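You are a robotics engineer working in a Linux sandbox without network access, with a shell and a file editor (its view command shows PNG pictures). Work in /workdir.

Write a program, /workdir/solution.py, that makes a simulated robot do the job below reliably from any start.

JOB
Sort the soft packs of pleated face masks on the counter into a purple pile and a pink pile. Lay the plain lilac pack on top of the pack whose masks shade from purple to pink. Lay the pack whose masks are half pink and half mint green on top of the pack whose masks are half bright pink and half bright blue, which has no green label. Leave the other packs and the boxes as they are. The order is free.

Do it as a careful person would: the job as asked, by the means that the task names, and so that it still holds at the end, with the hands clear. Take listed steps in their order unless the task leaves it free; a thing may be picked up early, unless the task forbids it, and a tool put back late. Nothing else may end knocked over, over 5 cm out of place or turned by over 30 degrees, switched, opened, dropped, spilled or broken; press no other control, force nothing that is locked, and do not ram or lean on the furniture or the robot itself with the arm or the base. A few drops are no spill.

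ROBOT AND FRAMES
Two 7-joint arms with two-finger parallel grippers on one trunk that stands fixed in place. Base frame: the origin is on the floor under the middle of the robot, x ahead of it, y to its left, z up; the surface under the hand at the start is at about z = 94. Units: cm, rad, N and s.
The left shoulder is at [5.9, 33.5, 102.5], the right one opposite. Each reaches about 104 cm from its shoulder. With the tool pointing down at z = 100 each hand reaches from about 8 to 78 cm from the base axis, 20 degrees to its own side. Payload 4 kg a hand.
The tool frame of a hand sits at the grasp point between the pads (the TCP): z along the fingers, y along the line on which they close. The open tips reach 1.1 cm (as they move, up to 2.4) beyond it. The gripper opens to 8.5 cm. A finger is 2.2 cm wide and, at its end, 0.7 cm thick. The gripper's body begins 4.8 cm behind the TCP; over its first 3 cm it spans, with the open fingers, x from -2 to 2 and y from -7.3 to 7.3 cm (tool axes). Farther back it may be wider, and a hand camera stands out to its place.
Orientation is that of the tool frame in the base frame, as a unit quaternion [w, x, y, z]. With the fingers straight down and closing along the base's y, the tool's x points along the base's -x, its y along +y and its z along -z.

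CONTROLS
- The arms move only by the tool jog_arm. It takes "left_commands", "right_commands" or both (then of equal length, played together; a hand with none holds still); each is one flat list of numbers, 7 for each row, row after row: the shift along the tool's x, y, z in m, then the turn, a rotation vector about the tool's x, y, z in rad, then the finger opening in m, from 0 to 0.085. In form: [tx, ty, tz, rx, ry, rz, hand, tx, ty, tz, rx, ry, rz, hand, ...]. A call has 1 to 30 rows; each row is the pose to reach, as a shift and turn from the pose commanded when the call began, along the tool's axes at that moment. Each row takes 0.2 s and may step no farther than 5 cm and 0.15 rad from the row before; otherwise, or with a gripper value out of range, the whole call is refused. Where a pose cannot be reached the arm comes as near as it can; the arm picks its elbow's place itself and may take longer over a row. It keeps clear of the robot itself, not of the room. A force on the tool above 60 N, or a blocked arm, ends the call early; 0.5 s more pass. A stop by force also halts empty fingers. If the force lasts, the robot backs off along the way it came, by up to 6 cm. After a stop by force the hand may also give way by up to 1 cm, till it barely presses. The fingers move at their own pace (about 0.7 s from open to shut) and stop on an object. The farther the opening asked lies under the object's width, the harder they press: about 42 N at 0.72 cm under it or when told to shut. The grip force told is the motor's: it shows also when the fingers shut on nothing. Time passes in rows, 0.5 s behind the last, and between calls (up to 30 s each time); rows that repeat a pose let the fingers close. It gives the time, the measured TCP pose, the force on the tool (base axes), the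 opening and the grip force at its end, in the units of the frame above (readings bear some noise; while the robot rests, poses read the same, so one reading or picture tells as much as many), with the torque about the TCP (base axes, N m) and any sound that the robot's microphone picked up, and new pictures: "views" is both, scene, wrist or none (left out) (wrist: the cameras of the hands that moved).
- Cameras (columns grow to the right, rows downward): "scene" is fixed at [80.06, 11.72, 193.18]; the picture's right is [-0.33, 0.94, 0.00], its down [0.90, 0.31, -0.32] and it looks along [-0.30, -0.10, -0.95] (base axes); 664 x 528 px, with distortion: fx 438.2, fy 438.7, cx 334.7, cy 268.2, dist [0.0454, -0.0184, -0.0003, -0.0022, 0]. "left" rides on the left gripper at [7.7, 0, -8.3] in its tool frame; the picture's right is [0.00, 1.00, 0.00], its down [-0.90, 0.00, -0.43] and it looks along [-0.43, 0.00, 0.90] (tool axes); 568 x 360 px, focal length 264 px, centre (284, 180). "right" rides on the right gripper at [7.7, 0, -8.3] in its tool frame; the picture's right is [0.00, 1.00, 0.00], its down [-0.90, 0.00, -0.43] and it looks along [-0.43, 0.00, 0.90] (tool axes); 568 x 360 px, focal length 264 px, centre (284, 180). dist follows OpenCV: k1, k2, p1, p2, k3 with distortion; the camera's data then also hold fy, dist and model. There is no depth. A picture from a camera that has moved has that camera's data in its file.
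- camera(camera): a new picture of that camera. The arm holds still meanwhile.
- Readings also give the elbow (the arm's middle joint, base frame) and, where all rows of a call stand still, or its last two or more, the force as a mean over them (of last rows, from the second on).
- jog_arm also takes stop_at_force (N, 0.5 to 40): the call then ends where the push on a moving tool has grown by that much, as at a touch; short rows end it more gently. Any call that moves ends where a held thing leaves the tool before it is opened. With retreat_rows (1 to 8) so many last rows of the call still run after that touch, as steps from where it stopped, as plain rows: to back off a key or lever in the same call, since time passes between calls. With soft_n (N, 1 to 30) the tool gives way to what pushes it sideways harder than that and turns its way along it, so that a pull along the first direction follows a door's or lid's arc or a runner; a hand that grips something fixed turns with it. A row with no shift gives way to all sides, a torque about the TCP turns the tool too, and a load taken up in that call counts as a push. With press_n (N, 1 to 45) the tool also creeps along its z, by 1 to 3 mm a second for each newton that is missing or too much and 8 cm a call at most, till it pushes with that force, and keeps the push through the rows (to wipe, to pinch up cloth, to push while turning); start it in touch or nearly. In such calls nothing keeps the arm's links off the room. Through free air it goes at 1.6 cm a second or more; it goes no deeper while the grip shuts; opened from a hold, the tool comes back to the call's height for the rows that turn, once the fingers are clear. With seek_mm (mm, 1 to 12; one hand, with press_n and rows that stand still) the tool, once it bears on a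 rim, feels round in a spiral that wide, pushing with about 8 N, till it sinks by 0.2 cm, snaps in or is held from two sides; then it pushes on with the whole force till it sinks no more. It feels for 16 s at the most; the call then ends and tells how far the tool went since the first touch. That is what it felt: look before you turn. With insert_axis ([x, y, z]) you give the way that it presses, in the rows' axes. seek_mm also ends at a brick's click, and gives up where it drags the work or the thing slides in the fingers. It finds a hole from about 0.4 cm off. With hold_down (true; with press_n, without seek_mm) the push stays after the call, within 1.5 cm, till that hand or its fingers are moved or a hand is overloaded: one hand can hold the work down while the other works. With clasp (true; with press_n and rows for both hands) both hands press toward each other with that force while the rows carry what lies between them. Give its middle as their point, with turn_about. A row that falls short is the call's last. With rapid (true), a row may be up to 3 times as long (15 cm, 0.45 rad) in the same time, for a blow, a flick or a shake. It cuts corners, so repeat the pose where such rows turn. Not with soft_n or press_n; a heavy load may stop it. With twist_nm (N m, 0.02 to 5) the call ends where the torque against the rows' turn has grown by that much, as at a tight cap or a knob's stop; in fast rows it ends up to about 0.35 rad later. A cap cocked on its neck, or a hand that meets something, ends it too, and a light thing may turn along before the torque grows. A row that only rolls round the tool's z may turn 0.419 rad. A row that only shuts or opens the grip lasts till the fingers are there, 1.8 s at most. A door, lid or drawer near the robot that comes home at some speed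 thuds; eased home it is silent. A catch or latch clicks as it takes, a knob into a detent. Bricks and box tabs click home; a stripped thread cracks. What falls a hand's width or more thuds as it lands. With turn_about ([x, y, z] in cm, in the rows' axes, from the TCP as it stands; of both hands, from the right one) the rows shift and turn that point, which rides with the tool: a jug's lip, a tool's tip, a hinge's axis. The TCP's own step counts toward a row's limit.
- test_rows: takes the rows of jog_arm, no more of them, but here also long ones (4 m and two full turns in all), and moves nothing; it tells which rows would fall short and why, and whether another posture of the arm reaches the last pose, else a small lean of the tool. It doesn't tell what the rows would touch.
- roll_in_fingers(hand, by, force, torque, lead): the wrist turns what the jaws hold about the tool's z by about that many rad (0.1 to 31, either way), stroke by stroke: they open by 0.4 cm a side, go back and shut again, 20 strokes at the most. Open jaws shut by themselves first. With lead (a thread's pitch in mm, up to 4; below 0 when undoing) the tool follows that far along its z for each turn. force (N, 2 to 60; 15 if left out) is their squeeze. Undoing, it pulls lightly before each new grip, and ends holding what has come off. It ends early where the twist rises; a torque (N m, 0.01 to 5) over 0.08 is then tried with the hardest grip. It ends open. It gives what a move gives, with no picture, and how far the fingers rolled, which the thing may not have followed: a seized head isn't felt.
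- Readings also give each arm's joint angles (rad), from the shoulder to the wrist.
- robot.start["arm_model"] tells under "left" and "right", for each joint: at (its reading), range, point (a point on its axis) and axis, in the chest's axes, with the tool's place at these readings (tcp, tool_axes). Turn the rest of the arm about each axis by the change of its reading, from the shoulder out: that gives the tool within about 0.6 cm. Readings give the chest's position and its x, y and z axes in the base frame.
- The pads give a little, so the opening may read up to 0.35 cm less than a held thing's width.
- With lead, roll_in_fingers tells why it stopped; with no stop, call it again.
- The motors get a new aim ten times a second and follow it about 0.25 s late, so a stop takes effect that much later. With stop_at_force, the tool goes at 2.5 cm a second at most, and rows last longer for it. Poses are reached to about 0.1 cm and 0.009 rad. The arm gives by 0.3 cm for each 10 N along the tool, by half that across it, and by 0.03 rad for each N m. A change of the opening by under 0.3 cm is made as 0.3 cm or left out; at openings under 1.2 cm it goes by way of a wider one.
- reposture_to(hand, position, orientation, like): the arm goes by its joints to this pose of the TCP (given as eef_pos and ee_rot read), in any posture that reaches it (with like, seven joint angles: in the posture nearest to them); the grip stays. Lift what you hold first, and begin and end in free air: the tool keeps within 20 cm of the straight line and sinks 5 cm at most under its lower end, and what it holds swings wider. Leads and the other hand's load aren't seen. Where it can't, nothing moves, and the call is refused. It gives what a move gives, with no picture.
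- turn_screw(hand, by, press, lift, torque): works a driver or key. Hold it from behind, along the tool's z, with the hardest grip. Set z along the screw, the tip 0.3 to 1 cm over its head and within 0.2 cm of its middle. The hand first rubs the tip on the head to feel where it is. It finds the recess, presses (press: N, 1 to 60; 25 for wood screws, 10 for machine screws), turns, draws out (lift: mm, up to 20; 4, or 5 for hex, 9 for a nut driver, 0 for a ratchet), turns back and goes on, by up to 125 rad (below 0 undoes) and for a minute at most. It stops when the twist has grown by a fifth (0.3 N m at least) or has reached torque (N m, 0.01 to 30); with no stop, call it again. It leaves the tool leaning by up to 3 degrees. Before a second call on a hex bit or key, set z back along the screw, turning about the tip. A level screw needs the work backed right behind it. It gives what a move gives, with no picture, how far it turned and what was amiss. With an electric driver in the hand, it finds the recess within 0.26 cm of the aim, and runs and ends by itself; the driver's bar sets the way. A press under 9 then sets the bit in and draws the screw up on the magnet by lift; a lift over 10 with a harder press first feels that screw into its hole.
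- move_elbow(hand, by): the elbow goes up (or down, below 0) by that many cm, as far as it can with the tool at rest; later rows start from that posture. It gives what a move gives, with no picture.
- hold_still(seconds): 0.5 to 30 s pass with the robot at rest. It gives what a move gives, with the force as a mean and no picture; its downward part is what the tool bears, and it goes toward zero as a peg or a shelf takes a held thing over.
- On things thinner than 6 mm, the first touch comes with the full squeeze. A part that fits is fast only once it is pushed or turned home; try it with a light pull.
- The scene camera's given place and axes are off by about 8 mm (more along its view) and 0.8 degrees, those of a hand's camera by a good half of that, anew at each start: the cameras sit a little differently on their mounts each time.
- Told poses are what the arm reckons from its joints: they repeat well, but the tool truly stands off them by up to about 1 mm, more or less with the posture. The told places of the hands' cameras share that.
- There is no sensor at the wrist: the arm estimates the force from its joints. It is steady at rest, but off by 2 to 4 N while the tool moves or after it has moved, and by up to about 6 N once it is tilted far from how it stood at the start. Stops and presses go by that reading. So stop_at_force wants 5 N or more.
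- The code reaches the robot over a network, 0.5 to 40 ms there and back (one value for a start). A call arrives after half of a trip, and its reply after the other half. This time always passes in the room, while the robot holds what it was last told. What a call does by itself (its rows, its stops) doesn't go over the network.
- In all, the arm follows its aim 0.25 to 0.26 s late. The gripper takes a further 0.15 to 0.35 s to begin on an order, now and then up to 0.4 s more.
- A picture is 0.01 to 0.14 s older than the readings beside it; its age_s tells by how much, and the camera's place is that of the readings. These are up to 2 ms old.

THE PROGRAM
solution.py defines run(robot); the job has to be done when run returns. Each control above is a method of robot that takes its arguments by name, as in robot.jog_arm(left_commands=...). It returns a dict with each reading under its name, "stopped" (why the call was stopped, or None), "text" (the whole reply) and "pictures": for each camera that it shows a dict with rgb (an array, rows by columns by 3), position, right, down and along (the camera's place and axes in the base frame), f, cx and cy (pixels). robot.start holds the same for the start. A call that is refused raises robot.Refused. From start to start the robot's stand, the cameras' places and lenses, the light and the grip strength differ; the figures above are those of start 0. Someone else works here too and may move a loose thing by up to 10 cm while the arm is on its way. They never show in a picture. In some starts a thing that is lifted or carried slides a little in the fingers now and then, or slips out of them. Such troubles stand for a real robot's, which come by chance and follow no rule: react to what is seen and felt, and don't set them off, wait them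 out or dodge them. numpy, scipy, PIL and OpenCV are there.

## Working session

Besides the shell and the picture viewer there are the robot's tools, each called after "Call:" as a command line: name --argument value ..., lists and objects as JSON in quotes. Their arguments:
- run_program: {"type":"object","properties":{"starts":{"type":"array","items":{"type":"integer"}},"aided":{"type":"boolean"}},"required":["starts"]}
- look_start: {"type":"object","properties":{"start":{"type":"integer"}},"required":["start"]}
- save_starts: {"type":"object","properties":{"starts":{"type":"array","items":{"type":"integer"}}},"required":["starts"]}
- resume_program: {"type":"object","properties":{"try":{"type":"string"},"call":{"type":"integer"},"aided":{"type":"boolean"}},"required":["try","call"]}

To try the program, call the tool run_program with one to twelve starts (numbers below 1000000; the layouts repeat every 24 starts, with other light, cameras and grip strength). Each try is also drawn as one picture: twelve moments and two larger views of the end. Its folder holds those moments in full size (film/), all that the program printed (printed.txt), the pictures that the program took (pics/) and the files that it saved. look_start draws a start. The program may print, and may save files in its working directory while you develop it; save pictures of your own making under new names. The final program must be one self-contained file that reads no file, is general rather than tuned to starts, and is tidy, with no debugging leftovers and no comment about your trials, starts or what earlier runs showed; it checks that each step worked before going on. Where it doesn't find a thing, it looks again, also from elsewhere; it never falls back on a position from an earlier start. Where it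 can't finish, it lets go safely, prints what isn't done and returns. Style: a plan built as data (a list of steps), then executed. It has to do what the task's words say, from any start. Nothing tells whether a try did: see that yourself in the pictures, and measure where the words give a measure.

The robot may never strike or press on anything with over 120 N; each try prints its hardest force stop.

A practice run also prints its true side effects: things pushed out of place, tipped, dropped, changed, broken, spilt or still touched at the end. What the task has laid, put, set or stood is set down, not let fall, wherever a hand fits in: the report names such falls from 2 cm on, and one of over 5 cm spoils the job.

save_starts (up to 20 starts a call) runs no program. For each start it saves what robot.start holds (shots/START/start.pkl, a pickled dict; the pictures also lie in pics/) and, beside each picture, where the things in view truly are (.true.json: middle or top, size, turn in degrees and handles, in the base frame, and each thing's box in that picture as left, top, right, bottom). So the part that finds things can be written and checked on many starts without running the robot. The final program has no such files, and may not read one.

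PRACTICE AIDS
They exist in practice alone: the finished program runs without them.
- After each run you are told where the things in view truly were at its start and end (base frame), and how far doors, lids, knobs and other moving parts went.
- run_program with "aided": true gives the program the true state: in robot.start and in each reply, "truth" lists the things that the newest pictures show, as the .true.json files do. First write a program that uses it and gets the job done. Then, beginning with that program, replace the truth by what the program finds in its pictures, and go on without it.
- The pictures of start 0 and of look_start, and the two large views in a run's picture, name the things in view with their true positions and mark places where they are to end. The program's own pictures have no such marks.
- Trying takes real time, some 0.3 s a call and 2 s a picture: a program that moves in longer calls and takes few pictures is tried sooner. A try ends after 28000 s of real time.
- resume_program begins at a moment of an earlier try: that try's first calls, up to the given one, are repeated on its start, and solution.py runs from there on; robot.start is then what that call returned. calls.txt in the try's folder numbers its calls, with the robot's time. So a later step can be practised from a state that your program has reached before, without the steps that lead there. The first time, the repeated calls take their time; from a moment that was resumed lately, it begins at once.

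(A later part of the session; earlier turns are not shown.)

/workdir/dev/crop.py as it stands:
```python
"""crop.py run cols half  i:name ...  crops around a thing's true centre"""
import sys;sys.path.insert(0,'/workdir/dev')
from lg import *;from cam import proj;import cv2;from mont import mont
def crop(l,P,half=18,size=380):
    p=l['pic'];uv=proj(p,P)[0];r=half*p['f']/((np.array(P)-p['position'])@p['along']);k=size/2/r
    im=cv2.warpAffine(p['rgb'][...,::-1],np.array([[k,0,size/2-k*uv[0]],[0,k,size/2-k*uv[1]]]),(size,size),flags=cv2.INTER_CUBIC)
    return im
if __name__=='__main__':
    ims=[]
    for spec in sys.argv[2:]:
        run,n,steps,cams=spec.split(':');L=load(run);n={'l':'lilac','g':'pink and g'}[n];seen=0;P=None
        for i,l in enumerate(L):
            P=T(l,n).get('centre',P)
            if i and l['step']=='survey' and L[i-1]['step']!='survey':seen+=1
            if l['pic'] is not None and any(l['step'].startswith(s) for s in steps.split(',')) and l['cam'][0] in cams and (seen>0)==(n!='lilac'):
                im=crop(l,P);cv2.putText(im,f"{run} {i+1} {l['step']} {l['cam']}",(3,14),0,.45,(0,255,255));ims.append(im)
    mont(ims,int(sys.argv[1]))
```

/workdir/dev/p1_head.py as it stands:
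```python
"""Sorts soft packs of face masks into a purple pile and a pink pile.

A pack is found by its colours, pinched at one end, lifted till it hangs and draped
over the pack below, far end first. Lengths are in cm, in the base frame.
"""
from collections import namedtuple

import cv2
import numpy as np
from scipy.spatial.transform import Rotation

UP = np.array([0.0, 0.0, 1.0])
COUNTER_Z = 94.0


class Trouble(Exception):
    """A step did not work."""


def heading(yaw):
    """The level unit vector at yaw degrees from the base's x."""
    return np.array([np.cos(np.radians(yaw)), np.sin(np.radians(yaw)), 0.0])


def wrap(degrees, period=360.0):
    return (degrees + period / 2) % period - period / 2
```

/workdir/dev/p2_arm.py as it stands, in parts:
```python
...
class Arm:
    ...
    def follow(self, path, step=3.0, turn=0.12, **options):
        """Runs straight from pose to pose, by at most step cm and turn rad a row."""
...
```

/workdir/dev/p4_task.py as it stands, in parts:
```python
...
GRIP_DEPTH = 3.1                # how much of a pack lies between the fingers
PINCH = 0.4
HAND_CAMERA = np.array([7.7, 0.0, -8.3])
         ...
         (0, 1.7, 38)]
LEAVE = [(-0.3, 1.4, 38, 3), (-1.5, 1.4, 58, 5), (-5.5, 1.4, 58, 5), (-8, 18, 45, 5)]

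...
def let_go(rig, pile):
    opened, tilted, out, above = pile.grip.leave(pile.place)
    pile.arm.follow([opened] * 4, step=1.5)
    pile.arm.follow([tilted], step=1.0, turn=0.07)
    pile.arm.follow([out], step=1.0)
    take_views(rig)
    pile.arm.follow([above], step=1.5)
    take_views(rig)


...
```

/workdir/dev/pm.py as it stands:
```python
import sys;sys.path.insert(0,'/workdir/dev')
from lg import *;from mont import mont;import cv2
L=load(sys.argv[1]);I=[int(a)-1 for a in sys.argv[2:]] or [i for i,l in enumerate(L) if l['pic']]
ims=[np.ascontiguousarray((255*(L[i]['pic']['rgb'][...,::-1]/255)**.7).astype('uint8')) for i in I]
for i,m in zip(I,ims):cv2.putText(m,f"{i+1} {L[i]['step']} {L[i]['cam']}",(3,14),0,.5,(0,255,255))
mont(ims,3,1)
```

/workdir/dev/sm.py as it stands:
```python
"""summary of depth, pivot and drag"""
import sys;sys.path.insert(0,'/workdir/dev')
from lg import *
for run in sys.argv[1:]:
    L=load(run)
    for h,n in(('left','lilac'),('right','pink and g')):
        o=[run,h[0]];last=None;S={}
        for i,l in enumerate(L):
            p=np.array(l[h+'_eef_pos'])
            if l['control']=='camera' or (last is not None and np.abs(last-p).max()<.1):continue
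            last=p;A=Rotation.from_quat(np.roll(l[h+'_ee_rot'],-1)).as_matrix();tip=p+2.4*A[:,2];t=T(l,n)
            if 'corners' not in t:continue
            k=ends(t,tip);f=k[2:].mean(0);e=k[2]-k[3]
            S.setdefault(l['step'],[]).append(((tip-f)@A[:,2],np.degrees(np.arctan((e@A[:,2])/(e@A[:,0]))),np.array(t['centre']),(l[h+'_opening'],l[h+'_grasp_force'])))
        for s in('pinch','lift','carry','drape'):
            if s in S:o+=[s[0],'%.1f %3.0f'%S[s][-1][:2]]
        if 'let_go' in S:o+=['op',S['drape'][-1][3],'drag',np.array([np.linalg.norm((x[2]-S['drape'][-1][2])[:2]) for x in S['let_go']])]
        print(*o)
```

```bash
cd /workdir && python3 dev/lg.py 024_start17 right | tail -8; python3 dev/lg.py 024_start18 right | tail -7; python3 dev/lg.py 023_start16 right | tail -7; python3 dev/crop.py 4 024_start17:g:drape,let_go:slr 023_start16:g:let_go:l
```

```text
75 drape 92 [ 64.9  15.  100.7] 0.2 c [ 8.8  0.8 -2.3] flap [21.   1.7 -3. ] foot [-2.8  6.1  1.9] [-2.5 -5.9  1.5] 103.0
76 drape 93 [64.1 14.7 97.5] 0.2 c [ 9.2  0.9 -0.2] flap [21.5  2.   0.1] foot [-2.9  6.1  2. ] [-2.3 -5.9  1.7] 99.8
80 let_go 94 [64.6 14.8 97.9] 2.99 c [ 9.1  1.1 -0.7] flap [21.5  2.3 -0.4] foot [-3.8  6.2  0.2] [-2.7 -6.2  0.5] 98.9
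81 let_go 96 [64.6 15.  97.7] 5.03 c [ 9.   0.9 -0.5] flap [21.4  2.1 -0.2] foot [-3.7  6.1 -0. ] [-2.8 -6.4  0.4] 98.4
82 let_go 97 [60.8 14.1 97.8] 5.03 c [ 9.9  1.4 -1. ] flap [22.3  2.9 -0.4] foot [-3.1  6.1 -0.9] [-1.8 -6.1 -0.3] 98.1
86 let_go 100 [ 58.2  13.5 114.9] 5.03 c [ 12.1   1.5 -18.4] flap [ 24.5   3.1 -17.5] foot [ -1.    6.1 -19.8] [  0.3  -6.1 -17.6] 98.1
90 inspec 102 [ 58.2  13.5 115.2] 8.52 c [ 12.1   1.5 -18.7] flap [ 24.5   3.1 -17.8] foot [ -1.    6.1 -20.1] [  0.3  -6.1 -17.9] 98.1
91 inspec 106 [ 43.5 -39.6 127.7] 8.52 c [ 62.4  -6.4 -31.2] flap [ 69.9 -16.3 -30.3] foot [ 59.8   7.3 -32.6] [ 49.9   0.1 -30.4] 98.1
76 drape 100 [73.9 14.7 97.5] 0.2 c [ 9.4  0.5 -0.1] flap [21.9  1.3  0.2] foot [-2.6  5.8  2. ] [-2.2 -6.2  1.6] 99.8
80 let_go 102 [74.6 14.9 98. ] 3.0 c [ 9.3  0.5 -0.7] flap [21.8  1.5 -0.3] foot [-3.4  5.8  0.1] [-2.5 -6.8  0.4] 98.8
81 let_go 103 [74.7 14.8 97.7] 5.04 c [ 9.4  0.6 -0.5] flap [21.7  1.9 -0.1] foot [-3.6  5.6 -0. ] [-2.5 -7.   0.3] 98.3
82 let_go 105 [70.8 14.1 97.8] 5.04 c [12.3  0.6 -0.9] flap [24.8  1.8 -0.2] foot [-0.7  5.6 -1.9] [ 0.3 -6.8 -0.6] 98.2
86 let_go 108 [ 68.1  13.6 114.8] 5.04 c [ 15.1   0.6 -17.9] flap [ 27.5   1.9 -17.2] foot [  1.9   5.5 -18.9] [  3.   -6.8 -17.6] 98.2
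90 inspec 109 [ 68.1  13.7 115.3] 8.53 c [ 15.1   0.6 -18.4] flap [ 27.5   1.8 -17.7] foot [  1.9   5.5 -19.4] [  3.   -6.9 -18.1] 98.2
91 inspec 115 [ 43.5 -39.6 127.6] 8.53 c [ 66.4 -19.  -30.7] flap [ 73.6 -29.2 -30. ] foot [ 64.2  -5.1 -31.7] [ 53.9 -12.2 -30.4] 98.2
76 drape 100 [68.8 19.8 97.3] 0.15 c [ 8.7 -3.1  0.1] flap [20.5 -6.9  0.6] foot [-0.5  6.   2.3] [-4.1 -3.9  2.1] 99.8
80 let_go 101 [69.5 20.  97.9] 3.0 c [ 8.3 -2.9 -0.5] flap [20.1 -6.9 -0. ] foot [-1.2  6.9  0.7] [-5.3 -4.5  1.1] 99.3
81 let_go 103 [69.5 20.1 97.8] 4.96 c [ 7.9 -3.7 -0.4] flap [19.3 -8.7 -0.1] foot [-0.6  7.   0.8] [-5.7 -4.   1.3] 99.4
82 let_go 105 [65.6 19.4 97.7] 4.96 c [ 9.6 -4.1 -0.8] flap [21.  -9.1 -0. ] foot [ 0.7  6.7 -1. ] [-4.4 -4.4 -0.4] 98.1
86 let_go 109 [ 63.1  18.6 114.9] 4.96 c [ 12.4  -4.  -18.1] flap [ 24.2  -8.1 -17.2] foot [  2.5   5.9 -18.9] [ -1.6  -5.4 -17.5] 98.1
90 inspec 110 [ 63.1  18.6 115.3] 8.51 c [ 12.3  -4.  -18.4] flap [ 24.2  -8.  -17.6] foot [  2.4   5.8 -19.3] [ -1.6  -5.4 -17.9] 98.1
91 inspec 116 [ 43.5 -39.7 127.6] 8.51 c [ 67.1 -11.2 -30.8] flap [ 72.6 -22.4 -29.9] foot [ 67.1   2.7 -31.5] [ 56.2  -2.3 -30.2] 98.1
```

View /workdir/dev/v.png

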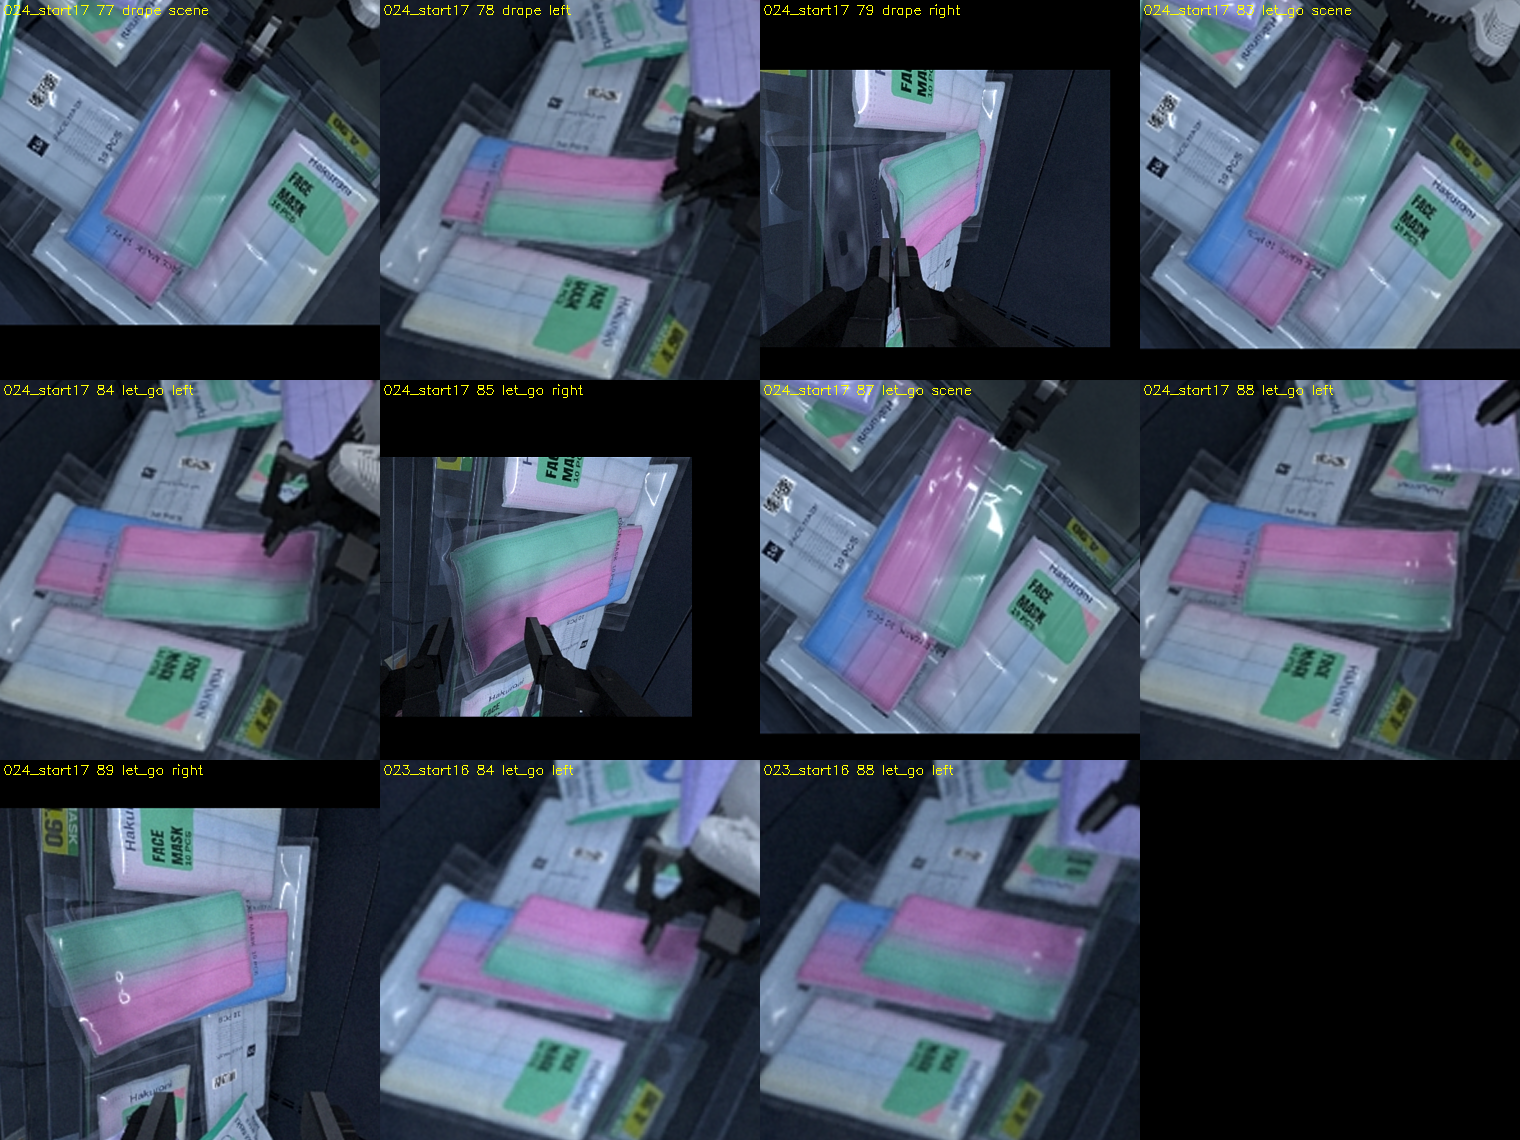

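```bash
cd /workdir && python3 - <<'E'
s=open('dev/p4_task.py').read()
s=s.replace("PINCH = 0.4","PINCH = 0.55").replace("(-5.5, 1.4, 58, 5), (-8, 18, 45, 5)","(-10.5, 1.8, 58, 5), (-10, 18, 45, 5)").replace("follow([out], step=1.0)","follow([out], step=4.8)")
open('dev/p4_task.py','w').write(s)
E
cat dev/p1_head.py dev/p2_arm.py dev/p3_stub.py dev/p4_task.py dev/dbg.py > solution.py
```

```text
(no output)
```

Call:
run_program --starts '[17,20,21,22,23,36]' --aided true

```text
start 17: the program ran to its end; ended at 105 s after 94 calls; force stops 0; side effects: none; picture: runs/025_start17/film.png
truly, at the start (base frame, cm): lilac mask pack middle [35.0, 17.0, 101.3], turned -90.0 degrees; purple and pink mask pack middle [66.6, -9.8, 96.2], turned 23.0 degrees; pink and green mask pack middle [35.1, -11.0, 100.5], turned -90.0 degrees; pink and blue mask pack middle [73.2, 16.3, 96.0], turned 101.0 degrees; soap box middle [33.5, 17.0, 99.1], turned -90.0 degrees; pink sweets box middle [33.5, -11.0, 96.7], turned 0.0 degrees; soap box middle [40.5, 17.0, 99.1], turned -90.0 degrees; berry chew bar middle [35.5, -11.0, 95.2], turned 0.0 degrees; berry chew bar middle [38.0, -11.0, 95.2], turned 1.0 degrees; soap box middle [33.5, 17.0, 95.7], turned -90.0 degrees; soap box middle [40.5, 17.0, 95.7], turned -90.0 degrees; kitchen scale tare button middle [40.9, 37.5, 95.9], slid to -0.0 (shut 0.0, open 0.2); kitchen scale middle [49.5, 43.0, 94.9], turned -90.0 degrees; green-label mask pack middle [67.0, -2.1, 95.5], turned 6.0 degrees
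truly, at the end (base frame, cm): lilac mask pack middle [67.4, -10.8, 97.4]; purple and pink mask pack middle [66.3, -10.0, 96.1], turned 24.0 degrees; pink and green mask pack middle [73.8, 16.0, 97.1]; pink and blue mask pack middle [73.0, 16.7, 96.0], turned 100.0 degrees; kitchen scale tare button middle [40.9, 37.5, 95.9], slid to -0.0 (shut 0.0, open 0.2); kitchen scale middle [49.5, 43.0, 94.9], turned -90.0 degrees; soap box middle [40.5, 17.0, 99.1], turned -90.0 degrees; soap box middle [33.5, 17.0, 99.1], turned -90.0 degrees; soap box middle [40.5, 17.0, 95.7], turned -90.0 degrees
truly, parts that move: kitchen scale tare button slides from 0 (shut) to 2 (open) mm: -0 at the start, -0 to -0 on the way, -0 at the end
left (-1, 50, 0, 180) RESULT lilac [1.1 0.5 1.3 3.2]
right (-1, 35, 0, 0) RESULT pink and green [ 0.6 -0.6  1.1 -2.2]

start 20: the program ran to its end; ended at 113 s after 94 calls; force stops 0; side effects: none; picture: runs/025_start20/film.png
truly, at the start (base frame, cm): lilac mask pack middle [40.0, 22.0, 101.3], turned -90.0 degrees; purple and pink mask pack middle [71.6, -4.8, 96.2], turned 23.0 degrees; pink and green mask pack middle [40.1, -6.0, 100.5], turned -90.0 degrees; pink and blue mask pack middle [78.2, 21.3, 96.0], turned 101.0 degrees; pink sweets box middle [38.5, -6.0, 96.7], turned 0.0 degrees; berry chew bar middle [40.5, -6.0, 95.2], turned 0.0 degrees; berry chew bar middle [43.0, -6.0, 95.2], turned 1.0 degrees; soap box middle [38.5, 22.0, 99.1], turned -90.0 degrees; soap box middle [45.5, 22.0, 99.1], turned -90.0 degrees; soap box middle [38.5, 22.0, 95.7], turned -90.0 degrees; soap box middle [45.5, 22.0, 95.7], turned -90.0 degrees; kitchen scale tare button middle [45.9, 42.5, 95.9], slid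 to -0.0 (shut 0.0, open 0.2); kitchen scale middle [54.5, 48.0, 94.9], turned -90.0 degrees; green-label mask pack middle [72.0, 2.9, 95.5], turned 6.0 degrees
truly, at the end (base frame, cm): lilac mask pack middle [71.3, -5.7, 97.2]; purple and pink mask pack middle [71.3, -4.9, 96.1], turned 24.0 degrees; pink and green mask pack middle [78.6, 21.8, 97.0]; pink and blue mask pack middle [78.0, 21.6, 95.9], turned 100.0 degrees; kitchen scale tare button middle [45.9, 42.5, 95.9], slid to -0.0 (shut 0.0, open 0.2); kitchen scale middle [54.5, 48.0, 94.9], turned -90.0 degrees; soap box middle [45.5, 22.0, 99.1], turned -90.0 degrees; soap box middle [38.5, 22.0, 99.1], turned -90.0 degrees; soap box middle [45.5, 22.0, 95.7], turned -90.0 degrees; soap box middle [38.5, 22.0, 95.7], turned -90.0 degrees
truly, parts that move: kitchen scale tare button slides from 0 (shut) to 2 (open) mm: -0 at the start, -0 to -0 on the way, -0 at the end
left (-1, 35, 20, 180) RESULT lilac [ 0.7 -0.4  1.1 -3.3]
right (-1, 35, 10, 0) RESULT pink and green [0.4 0.2 1.  1.7]

start 21: the program ran to its end; ended at 106 s after 94 calls; force stops 0; side effects: none; picture: runs/025_start21/film.png
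truly, at the start (base frame, cm): lilac mask pack middle [35.0, 17.0, 101.3], turned -90.0 degrees; purple and pink mask pack middle [66.6, -9.8, 96.2], turned 23.0 degrees; pink and green mask pack middle [35.1, -11.0, 100.5], turned -90.0 degrees; pink and blue mask pack middle [73.2, 16.3, 96.0], turned 101.0 degrees; soap box middle [40.5, 17.0, 99.1], turned -90.0 degrees; soap box middle [40.5, 17.0, 95.7], turned -90.0 degrees; pink sweets box middle [33.5, -11.0, 96.7], turned 0.0 degrees; kitchen scale tare button middle [40.9, 37.5, 95.9], slid to -0.0 (shut 0.0, open 0.2); kitchen scale middle [49.5, 43.0, 94.9], turned -90.0 degrees; green-label mask pack middle [67.0, -2.1, 95.5], turned 6.0 degrees; green-label mask pack middle [69.4, 27.8, 95.2], turned 95.0 degrees; kids mask pack middle [78.2, -11.2, 96.4], turned 128.0 degrees; kids mask pack middle [73.7, -42.8, 94.6], turned 76.0 degrees
truly, at the end (base frame, cm): lilac mask pack middle [66.2, -10.5, 97.2]; purple and pink mask pack middle [66.3, -9.9, 96.1], turned 24.0 degrees; pink and green mask pack middle [73.6, 15.9, 97.1]; pink and blue mask pack middle [73.0, 16.6, 95.9], turned 100.0 degrees; kitchen scale tare button middle [40.9, 37.5, 95.9], slid to -0.0 (shut 0.0, open 0.2); kitchen scale middle [49.5, 43.0, 94.9], turned -90.0 degrees; soap box middle [40.5, 17.0, 99.1], turned -90.0 degrees; soap box middle [33.5, 17.0, 99.1], turned -90.0 degrees; soap box middle [40.5, 17.0, 95.7], turned -90.0 degrees; soap box middle [33.5, 17.0, 95.7], turned -90.0 degrees
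truly, parts that move: kitchen scale tare button slides from 0 (shut) to 2 (open) mm: -0 at the start, -0 to -0 on the way, -0 at the end
left (-1, 50, 0, 180) RESULT lilac [ 0.6 -0.4  1.1 -2.8]
right (-1, 35, 0, 0) RESULT pink and green [ 0.4 -0.6  1.1 -3.6]

start 22: the program ran to its end; ended at 111 s after 94 calls; force stops 0; side effects: none; picture: runs/025_start22/film.png
truly, at the start (base frame, cm): lilac mask pack middle [45.0, 17.0, 101.3], turned -90.0 degrees; purple and pink mask pack middle [76.6, -9.8, 96.2], turned 23.0 degrees; pink and green mask pack middle [45.1, -11.0, 100.5], turned -90.0 degrees; pink and blue mask pack middle [83.2, 16.3, 96.0], turned 101.0 degrees; pink sweets box middle [43.5, -11.0, 96.7], turned 0.0 degrees; berry chew bar middle [43.0, -11.0, 95.2], turned -1.0 degrees; berry chew bar middle [45.5, -11.0, 95.2], turned 0.0 degrees; berry chew bar middle [48.0, -11.0, 95.2], turned 1.0 degrees; soap box middle [43.5, 17.0, 99.1], turned -90.0 degrees; soap box middle [43.5, 17.0, 95.7], turned -90.0 degrees; soap box middle [50.5, 17.0, 99.1], turned -90.0 degrees; soap box middle [50.5, 17.0, 95.7], turned -90.0 degrees; kitchen scale tare button middle [50.9, 37.5, 95.9], slid to -0.0 (shut 0.0, open 0.2); green-label mask pack middle [77.0, -2.1, 95.5], turned 6.0 degrees; kitchen scale middle [59.5, 43.0, 94.9], turned -90.0 degrees
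truly, at the end (base frame, cm): lilac mask pack middle [76.5, -10.2, 97.3]; purple and pink mask pack middle [76.3, -9.9, 96.1], turned 24.0 degrees; pink and green mask pack middle [83.8, 16.1, 97.1]; pink and blue mask pack middle [83.0, 16.6, 95.9], turned 100.0 degrees; kitchen scale tare button middle [50.9, 37.5, 95.9], slid to -0.0 (shut 0.0, open 0.2); kitchen scale middle [59.5, 43.0, 94.9], turned -90.0 degrees; soap box middle [43.5, 17.0, 99.1], turned -90.0 degrees; soap box middle [50.5, 17.0, 99.1], turned -90.0 degrees; soap box middle [43.5, 17.0, 95.7], turned -90.0 degrees; soap box middle [50.5, 17.0, 95.7], turned -90.0 degrees; pink sweets box middle [43.5, -11.0, 96.7], turned 0.0 degrees
truly, parts that move: kitchen scale tare button slides from 0 (shut) to 2 (open) mm: -0 at the start, -0 to -0 on the way, -0 at the end
left (-1, 35, 10, 180) RESULT lilac [ 0.4 -0.   1.1 -0.3]
right (-1, 35, 0, 0) RESULT pink and green [ 0.5 -0.5  1.1 -2.5]

start 23: the program ran to its end; ended at 108 s after 94 calls; force stops 0; side effects: none; picture: runs/025_start23/film.png
truly, at the start (base frame, cm): lilac mask pack middle [40.0, 17.0, 101.3], turned -90.0 degrees; purple and pink mask pack middle [71.6, -9.8, 96.2], turned 23.0 degrees; pink and green mask pack middle [40.1, -11.0, 100.5], turned -90.0 degrees; pink and blue mask pack middle [78.2, 16.3, 96.0], turned 101.0 degrees; soap box middle [45.5, 17.0, 99.1], turned -90.0 degrees; soap box middle [38.5, 17.0, 99.1], turned -90.0 degrees; soap box middle [45.5, 17.0, 95.7], turned -90.0 degrees; soap box middle [38.5, 17.0, 95.7], turned -90.0 degrees; pink sweets box middle [38.5, -11.0, 96.7], turned 0.0 degrees; berry chew bar middle [40.5, -11.0, 95.2], turned 0.0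 degrees; kitchen scale tare button middle [45.9, 37.5, 95.9], slid to -0.0 (shut 0.0, open 0.2); berry chew bar middle [43.0, -11.0, 95.2], turned 1.0 degrees; kitchen scale middle [54.5, 43.0, 94.9], turned -90.0 degrees; green-label mask pack middle [74.4, 27.8, 95.2], turned 95.0 degrees; green-label mask pack middle [72.0, -2.1, 95.5], turned 6.0 degrees
truly, at the end (base frame, cm): lilac mask pack middle [71.7, -10.5, 97.3]; purple and pink mask pack middle [71.3, -9.9, 96.1], turned 24.0 degrees; pink and green mask pack middle [78.3, 14.8, 97.1]; pink and blue mask pack middle [78.0, 16.6, 96.0], turned 100.0 degrees; kitchen scale tare button middle [45.9, 37.5, 95.9], slid to -0.0 (shut 0.0, open 0.2); kitchen scale middle [54.5, 43.0, 94.9], turned -90.0 degrees; soap box middle [45.5, 17.0, 99.1], turned -90.0 degrees; soap box middle [38.5, 17.0, 99.1], turned -90.0 degrees; soap box middle [45.5, 17.0, 95.7], turned -90.0 degrees; soap box middle [38.5, 17.0, 95.7], turned -90.0 degrees; pink sweets box middle [38.5, -11.0, 96.7], turned 0.0 degrees
truly, parts that move: kitchen scale tare button slides from 0 (shut) to 2 (open) mm: -0 at the start, -0 to -0 on the way, -0 at the end
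left (-1, 40, 10, 180) RESULT lilac [ 0.7  0.   1.1 -0. ]
right (-1, 40, 0, 0) RESULT pink and green [ -0.2  -1.7   1.1 -10.2]

start 36: the program ran to its end; ended at 110 s after 94 calls; force stops 0; side effects: none; picture: runs/025_start36/film.png
truly, at the start (base frame, cm): lilac mask pack middle [40.0, 22.0, 101.3], turned -90.0 degrees; purple and pink mask pack middle [71.6, -4.8, 96.2], turned 23.0 degrees; pink and green mask pack middle [40.1, -6.0, 100.5], turned -90.0 degrees; pink and blue mask pack middle [78.2, 21.3, 96.0], turned 101.0 degrees; pink sweets box middle [38.5, -6.0, 96.7], turned 0.0 degrees; soap box middle [38.5, 22.0, 99.1], turned -90.0 degrees; berry chew bar middle [43.0, -6.0, 95.2], turned 1.0 degrees; berry chew bar middle [40.5, -6.0, 95.2], turned 0.0 degrees; berry chew bar middle [38.0, -6.0, 95.2], turned -1.0 degrees; soap box middle [45.5, 22.0, 99.1], turned -90.0 degrees; soap box middle [38.5, 22.0, 95.7], turned -90.0 degrees; soap box middle [45.5, 22.0, 95.7], turned -90.0 degrees; kitchen scale tare button middle [45.9, 42.5, 95.9], slid to -0.0 (shut 0.0, open 0.2); kitchen scale middle [54.5, 48.0, 94.9], turned -90.0 degrees; green-label mask pack middle [72.0, 2.9, 95.5], turned 6.0 degrees; green-label mask pack middle [74.4, 32.8, 95.2], turned 95.0 degrees
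truly, at the end (base frame, cm): lilac mask pack middle [70.2, -6.1, 97.0]; purple and pink mask pack middle [71.4, -4.9, 96.1], turned 23.0 degrees; pink and green mask pack middle [78.5, 21.3, 97.0]; pink and blue mask pack middle [78.0, 21.5, 95.9], turned 100.0 degrees; kitchen scale tare button middle [45.9, 42.5, 95.9], slid to -0.0 (shut 0.0, open 0.2); kitchen scale middle [54.5, 48.0, 94.9], turned -90.0 degrees; soap box middle [45.5, 22.0, 99.1], turned -90.0 degrees; soap box middle [38.5, 22.0, 99.1], turned -90.0 degrees; soap box middle [45.5, 22.0, 95.7], turned -90.0 degrees; soap box middle [38.5, 22.0, 95.7], turned -90.0 degrees
truly, parts that move: kitchen scale tare button slides from 0 (shut) to 2 (open) mm: -0 at the start, -0 to -0 on the way, -0 at the end
left (-1, 35, 20, 180) RESULT lilac [  0.5  -1.5   0.8 -10.1]
right (-1, 35, 10, 0) RESULT pink and green [ 0.3 -0.2  1.  -1.6]
```

```bash
cd /workdir; python3 dev/sm.py $(cd runs; ls -d 025*)
```

```text
025_start17 l p 3.1   0 l 3.0  -4 c 2.6   3 d 2.2   7 op (0.15, 27.3) drag [0.2 0.3 0.3 0.3]
025_start17 r p 3.1   0 l 3.2   1 c 3.0   5 d 2.8   3 op (0.36, 1.5) drag [0.3 0.5 0.4 0.4]
025_start20 l p 2.9 -20 l 3.1 -20 c 3.1 -19 d 2.9 -19 op (0.4, 1.0) drag [0.7 0.8 0.7 0.7]
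025_start20 r p 3.0  10 l 3.2  10 c 3.1   9 d 2.9  10 op (0.44, 1.2) drag [0.5 0.5 0.4 0.4]
025_start21 l p 3.1   0 l 3.4  -2 c 3.4  -0 d 3.0   2 op (0.36, 1.2) drag [0.5 0.5 0.5 0.5]
025_start21 r p 3.1  -0 l 3.2   4 c 3.1   6 d 2.9   4 op (0.55, 0.2) drag [0.3 0.3 0.3 0.3]
025_start22 l p 3.1  -9 l 3.4  -8 c 3.5  -6 d 3.3  -7 op (0.2, 2.6) drag [0.4 0.5 0.4 0.4]
025_start22 r p 3.1   0 l 3.2   2 c 3.1   2 d 2.9   4 op (0.43, 0.8) drag [0.4 0.4 0.4 0.4]
025_start23 l p 3.1 -10 l 3.2 -11 c 3.2 -10 d 2.8  -6 op (0.32, 0.9) drag [0.6 0.6 0.6 0.6]
025_start23 r p 3.0   3 l 3.2   6 c 3.4  13 d 3.3  10 op (0.16, 17.3) drag [0.5 0.5 0.5 0.4]
025_start36 l p 2.9 -18 l 3.0 -25 c 2.8 -22 d 2.9 -25 op (0.16, 14.1) drag [0.8 0.7 0.7 0.7]
025_start36 r p 3.1  10 l 3.1  14 c 3.1  14 d 3.0  14 op (0.44, 0.9) drag [0.4 0.4 0.3 0.3]
```

```bash
cd /workdir && sed -i 's/PINCH = 0.55/PINCH = 0.7/' dev/p4_task.py && cat dev/p1_head.py dev/p2_arm.py dev/p3_stub.py dev/p4_task.py dev/dbg.py > solution.py && cat >> solution.py <<'E'
_run=run
def run(robot):
    global GRIP_DEPTH
    c=[t for t in robot.start['truth'] if t['name'].startswith('purple')][0]['centre']
    GRIP_DEPTH=3.8 if abs(c[0]-71.6)<1 else 2.4
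    _run(robot)
E
```

```text
(no output)
```

Call:
run_program --starts '[24,25,26,27]' --aided true

```text
start 24: the program ran to its end; ended at 112 s after 94 calls; force stops 0; side effects: none; picture: runs/026_start24/film.png
truly, at the start (base frame, cm): lilac mask pack middle [40.0, 22.0, 101.3], turned -90.0 degrees; purple and pink mask pack middle [71.6, -4.8, 96.2], turned 23.0 degrees; pink and green mask pack middle [40.1, -6.0, 100.5], turned -90.0 degrees; pink and blue mask pack middle [78.2, 21.3, 96.0], turned 101.0 degrees; soap box middle [38.5, 22.0, 99.1], turned -90.0 degrees; soap box middle [45.5, 22.0, 99.1], turned -90.0 degrees; soap box middle [38.5, 22.0, 95.7], turned -90.0 degrees; pink sweets box middle [38.5, -6.0, 96.7], turned 0.0 degrees; soap box middle [45.5, 22.0, 95.7], turned -90.0 degrees; berry chew bar middle [38.0, -6.0, 95.2], turned -1.0 degrees; berry chew bar middle [40.5, -6.0, 95.2], turned 0.0 degrees; berry chew bar middle [43.0, -6.0, 95.2], turned 1.0 degrees; kitchen scale tare button middle [45.9, 42.5, 95.9], slid to -0.0 (shut 0.0, open 0.2); kitchen scale middle [54.5, 48.0, 94.9], turned -90.0 degrees; green-label mask pack middle [74.4, 32.8, 95.2], turned 95.0 degrees
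truly, at the end (base frame, cm): lilac mask pack middle [70.2, -5.1, 97.1]; purple and pink mask pack middle [71.4, -4.9, 96.1], turned 24.0 degrees; pink and green mask pack middle [78.3, 21.6, 97.0]; pink and blue mask pack middle [78.0, 21.6, 95.9], turned 100.0 degrees; kitchen scale tare button middle [45.9, 42.5, 95.9], slid to -0.0 (shut 0.0, open 0.2); kitchen scale middle [54.5, 48.0, 94.9], turned -90.0 degrees; soap box middle [45.5, 22.0, 99.1], turned -90.0 degrees; soap box middle [38.5, 22.0, 99.1], turned -90.0 degrees; soap box middle [45.5, 22.0, 95.7], turned -90.0 degrees; soap box middle [38.5, 22.0, 95.7], turned -90.0 degrees
truly, parts that move: kitchen scale tare button slides from 0 (shut) to 2 (open) mm: -0 at the start, -0 to -0 on the way, -0 at the end
left (-1, 35, 20, 180) RESULT lilac [-0.3 -1.2  0.9 -7.1]
right (-1, 40, 10, 0) RESULT pink and green [ 0.2  0.1  1.  -0.3]

start 25: the program ran to its end; ended at 109 s after 94 calls; force stops 0; side effects: none; picture: runs/026_start25/film.png
truly, at the start (base frame, cm): lilac mask pack middle [35.0, 17.0, 101.3], turned -90.0 degrees; purple and pink mask pack middle [66.6, -9.8, 96.2], turned 23.0 degrees; pink and green mask pack middle [35.1, -11.0, 100.5], turned -90.0 degrees; pink and blue mask pack middle [73.2, 16.3, 96.0], turned 101.0 degrees; soap box middle [40.5, 17.0, 99.1], turned -90.0 degrees; soap box middle [33.5, 17.0, 99.1], turned -90.0 degrees; soap box middle [40.5, 17.0, 95.7], turned -90.0 degrees; soap box middle [33.5, 17.0, 95.7], turned -90.0 degrees; pink sweets box middle [33.5, -11.0, 96.7], turned 0.0 degrees; berry chew bar middle [38.0, -11.0, 95.2], turned 1.0 degrees; kitchen scale tare button middle [40.9, 37.5, 95.9],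 slid to -0.0 (shut 0.0, open 0.2); kitchen scale middle [49.5, 43.0, 94.9], turned -90.0 degrees; green-label mask pack middle [69.4, 27.8, 95.2], turned 95.0 degrees; green-label mask pack middle [67.0, -2.1, 95.5], turned 6.0 degrees
truly, at the end (base frame, cm): lilac mask pack middle [64.4, -11.7, 97.2]; purple and pink mask pack middle [66.4, -9.9, 96.2], turned 23.0 degrees; pink and green mask pack middle [73.3, 16.5, 97.5]; pink and blue mask pack middle [73.1, 16.6, 95.9], turned 100.0 degrees; kitchen scale tare button middle [40.9, 37.5, 95.9], slid to -0.0 (shut 0.0, open 0.2); kitchen scale middle [49.5, 43.0, 94.9], turned -90.0 degrees; soap box middle [40.5, 17.0, 99.1], turned -90.0 degrees; soap box middle [33.5, 17.0, 99.1], turned -90.0 degrees; soap box middle [40.5, 17.0, 95.7], turned -90.0 degrees; soap box middle [33.5, 17.0, 95.7], turned -90.0 degrees
truly, parts that move: kitchen scale tare button slides from 0 (shut) to 2 (open) mm: -0 at the start, -0 to -0 on the way, -0 at the end
left (-1, 45, 0, 180) RESULT lilac [ -0.1  -2.5   1.  -14. ]
right (-1, 35, 0, 0) RESULT pink and green [-1.   0.   1.5 -0.1]

start 26: the program ran to its end; ended at 111 s after 94 calls; force stops 0; side effects: none; picture: runs/026_start26/film.png
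truly, at the start (base frame, cm): lilac mask pack middle [45.0, 17.0, 101.3], turned -90.0 degrees; purple and pink mask pack middle [76.6, -9.8, 96.2], turned 23.0 degrees; pink and green mask pack middle [45.1, -11.0, 100.5], turned -90.0 degrees; pink and blue mask pack middle [83.2, 16.3, 96.0], turned 101.0 degrees; pink sweets box middle [43.5, -11.0, 96.7], turned 0.0 degrees; soap box middle [43.5, 17.0, 99.1], turned -90.0 degrees; berry chew bar middle [45.5, -11.0, 95.2], turned 0.0 degrees; berry chew bar middle [48.0, -11.0, 95.2], turned 1.0 degrees; soap box middle [43.5, 17.0, 95.7], turned -90.0 degrees; soap box middle [50.5, 17.0, 99.1], turned -90.0 degrees; soap box middle [50.5, 17.0, 95.7], turned -90.0 degrees; kitchen scale tare button middle [50.9, 37.5, 95.9], slid to -0.0 (shut 0.0, open 0.2)
truly, at the end (base frame, cm): lilac mask pack middle [72.7, -10.7, 97.2]; purple and pink mask pack middle [76.4, -9.9, 96.2], turned 24.0 degrees; pink and green mask pack middle [83.8, 15.2, 97.1]; pink and blue mask pack middle [83.0, 16.6, 96.0], turned 101.0 degrees; kitchen scale tare button middle [50.9, 37.5, 95.9], slid to -0.0 (shut 0.0, open 0.2); kitchen scale middle [59.5, 43.0, 94.9], turned -90.0 degrees; soap box middle [43.5, 17.0, 99.1], turned -90.0 degrees; soap box middle [50.5, 17.0, 99.1], turned -90.0 degrees; soap box middle [43.5, 17.0, 95.7], turned -90.0 degrees; soap box middle [50.5, 17.0, 95.7], turned -90.0 degrees; pink sweets box middle [43.5, -11.0, 96.7], turned 0.0 degrees
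truly, parts that move: kitchen scale tare button slides from 0 (shut) to 2 (open) mm: -0 at the start, -0 to -0 on the way, -0 at the end
left (-1, 35, 10, 180) RESULT lilac [ -2.   -3.4   1.  -21.5]
right (-1, 35, 0, 0) RESULT pink and green [ 0.3 -1.3  1.1 -6.8]

start 27: the program ran to its end; ended at 117 s after 94 calls; force stops 0; side effects: none; picture: runs/026_start27/film.png
truly, at the start (base frame, cm): lilac mask pack middle [40.0, 17.0, 101.3], turned -90.0 degrees; purple and pink mask pack middle [71.6, -9.8, 96.2], turned 23.0 degrees; pink and green mask pack middle [40.1, -11.0, 100.5], turned -90.0 degrees; pink and blue mask pack middle [78.2, 16.3, 96.0], turned 101.0 degrees; pink sweets box middle [38.5, -11.0, 96.7], turned 0.0 degrees; berry chew bar middle [43.0, -11.0, 95.2], turned 1.0 degrees; berry chew bar middle [40.5, -11.0, 95.2], turned 0.0 degrees; soap box middle [45.5, 17.0, 99.1], turned -90.0 degrees; soap box middle [38.5, 17.0, 95.7], turned -90.0 degrees; soap box middle [45.5, 17.0, 95.7], turned -90.0 degrees; green-label mask pack middle [72.0, -2.1, 95.5], turned 6.0 degrees; kitchen scale tare button middle [45.9, 37.5, 95.9], slid to -0.0 (shut 0.0, open 0.2); kitchen scale middle [54.5, 43.0, 94.9], turned -90.0 degrees; kids mask pack middle [83.2, -11.2, 96.4], turned 128.0 degrees
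truly, at the end (base frame, cm): lilac mask pack middle [61.4, 0.6, 95.3]; purple and pink mask pack middle [71.1, -10.1, 96.1], turned 23.0 degrees; pink and green mask pack middle [76.4, 16.5, 96.9]; pink and blue mask pack middle [77.9, 16.7, 96.0], turned 102.0 degrees; kitchen scale tare button middle [45.9, 37.5, 95.9], slid to -0.0 (shut 0.0, open 0.2); kitchen scale middle [54.5, 43.0, 94.9], turned -90.0 degrees; soap box middle [45.5, 17.0, 99.1], turned -90.0 degrees; soap box middle [38.5, 17.0, 99.1], turned -90.0 degrees; soap box middle [45.5, 17.0, 95.7], turned -90.0 degrees; soap box middle [38.5, 17.0, 95.7], turned -90.0 degrees; pink sweets box middle [38.5, -11.0, 96.7], turned 0.0 degrees
truly, parts that move: kitchen scale tare button slides from 0 (shut) to 2 (open) mm: -0 at the start, -0 to -0 on the way, -0 at the end
left (-1, 35, 10, 180) RESULT lilac [-12.3  -3.5  -0.4 -27.8]
right (-1, 40, 0, 0) RESULT pink and green [-1.7  0.4  0.9  0. ]
```

```bash
cd /workdir; python3 dev/sm.py $(cd runs; ls -d 026*)
```

```text
026_start24 l p 3.8 -20 l 3.8 -19 c 3.7 -20 d 3.7 -21 op (0.2, 13.0) drag [0.8 0.4 0.5 0.5]
026_start24 r p 3.7  11 l 3.9  11 c 4.0  11 d 3.8  12 op (0.65, 0.9) drag [0.3 0.3 0.1 0.1]
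026_start25 l p 2.2   0 l 1.9  -1 c -3.6   2 d 0.6  -6 op (0.72, 0.5) drag [0.2 0.2 0.2 0.2]
026_start25 r p 2.4   1 l 2.2  -1 c 1.9  -2 d 1.3   2 op (0.68, 0.6) drag [0.1 0.2 0.2 0.2]
026_start26 l p 2.2  -9 l 2.5 -16 c 2.5 -17 d 2.3 -25 op (0.68, 0.2) drag [0.5 0.5 0.8 1. ]
026_start26 r p 2.3   1 l 2.6  12 c 2.9  11 d 2.5   6 op (0.15, 22.2) drag [0.4 0.3 0.3 0.3]
026_start27 l p 3.7 -10 l 3.8 -10 c 3.8 -10 d 3.6  -8 op (0.56, 0.5) drag [ 0.4  0.5 10.4 13. ]
026_start27 r p 3.7   0 l 3.9  -0 c 3.9  -1 d 3.8   0 op (0.59, 0.5) drag [0.1 0.4 1.6 1.6]
```

```bash
cd /workdir && python3 dev/lg.py 026_start27 left | sed -n 7,21p; python3 dev/pm.py 026_start27 34 38 39 40 42 43 
```

```text
17 pinch 30 [ 31.3  16.9 102. ] 0.59 c [ 8.5 -1.8 -0.5] flap [20.7 -4.5 -1.2] foot [-2.2  6.7  1.4] [-4.7 -5.2  1.5] 104.0
18 lift 35 [ 48.6  17.1 127.2] 0.56 c [ 2.4 -0.3 -8.6] flap [  5.1  -0.7 -20.6] foot [-2.4  6.7  1.4] [-4.7 -5.3  1.3] 128.9
22 carry 39 [ 74.2 -16.2 119.9] 0.56 c [ 2.6 -0.2 -8.4] flap [  5.6  -0.4 -20.4] foot [-2.5  6.7  1.4] [-4.7 -5.3  1.2] 121.6
26 drape 40 [ 74.1 -15.7 116.6] 0.56 c [ 2.7 -0.3 -8.5] flap [  6.5  -0.8 -20.2] foot [-2.5  6.7  1.3] [-4.7 -5.3  1.1] 118.2
27 drape 42 [ 72.4 -11.6 114.1] 0.56 c [ 4.  -0.5 -7.9] flap [ 11.   -1.6 -18.1] foot [-2.2  6.7  1.8] [-4.8 -5.2  1.3] 116.2
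28 drape 44 [ 70.8  -7.9 110.5] 0.56 c [ 5.4 -0.9 -6.8] flap [ 14.9  -3.  -14.5] foot [-1.9  6.7  2.2] [-5.  -5.1  1.4] 113.0
29 drape 45 [ 69.5  -4.9 106. ] 0.56 c [ 6.5 -1.4 -5.2] flap [17.5 -4.4 -9.3] foot [-1.8  6.8  2.3] [-4.9 -5.1  1.5] 108.5
30 drape 47 [ 68.7  -3.  101.5] 0.56 c [ 7.7 -1.8 -2.7] flap [19.6 -4.9 -4.8] foot [-1.7  6.7  2.3] [-4.6 -5.3  1.5] 104.1
31 drape 48 [68.3 -1.9 98.7] 0.56 c [ 8.5 -2.  -0.8] flap [20.6 -5.  -1.9] foot [-1.7  6.7  2.3] [-4.5 -5.3  1.5] 101.3
35 let_go 50 [68.5 -2.5 99.3] 2.99 c [ 8.1 -2.3 -1.4] flap [20.1 -5.7 -2.8] foot [-2.1  6.9  1.3] [-5.5 -5.1  0.1] 100.9
36 let_go 51 [68.6 -2.6 99. ] 4.96 c [ 7.2 -3.2 -1. ] flap [18.7 -8.  -2.5] foot [-1.7  7.1  2.2] [-6.4 -4.4  1.1] 101.5
37 let_go 52 [65.   5.7 99.5] 5.0 c [ 5.7 -5.7 -2.1] flap [ 15.4 -13.1  -3.8] foot [-0.2  6.   2.5] [-7.6 -4.   0.7] 102.2
41 let_go 55 [ 65.2   5.5 116.2] 5.0 c [  3.1  -4.6 -20.3] flap [ 12.5 -12.9 -20.7] foot [ -2.    8.4 -19.4] [-10.3  -0.7 -21.8] 97.7
45 inspec 56 [ 65.3   5.5 116.2] 8.48 c [  3.2  -4.7 -20.3] flap [ 12.5 -13.  -20.7] foot [ -2.    8.3 -19.4] [-10.3  -0.8 -21.8] 97.7
46 inspec 66 [ 43.5  44.1 127.5] 8.48 c [ 48.2   3.3 -31.7] flap [ 59.6  -2.  -32. ] foot [ 39.5  14.3 -30.7] [ 34.2   3.3 -33.1] 97.7
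```

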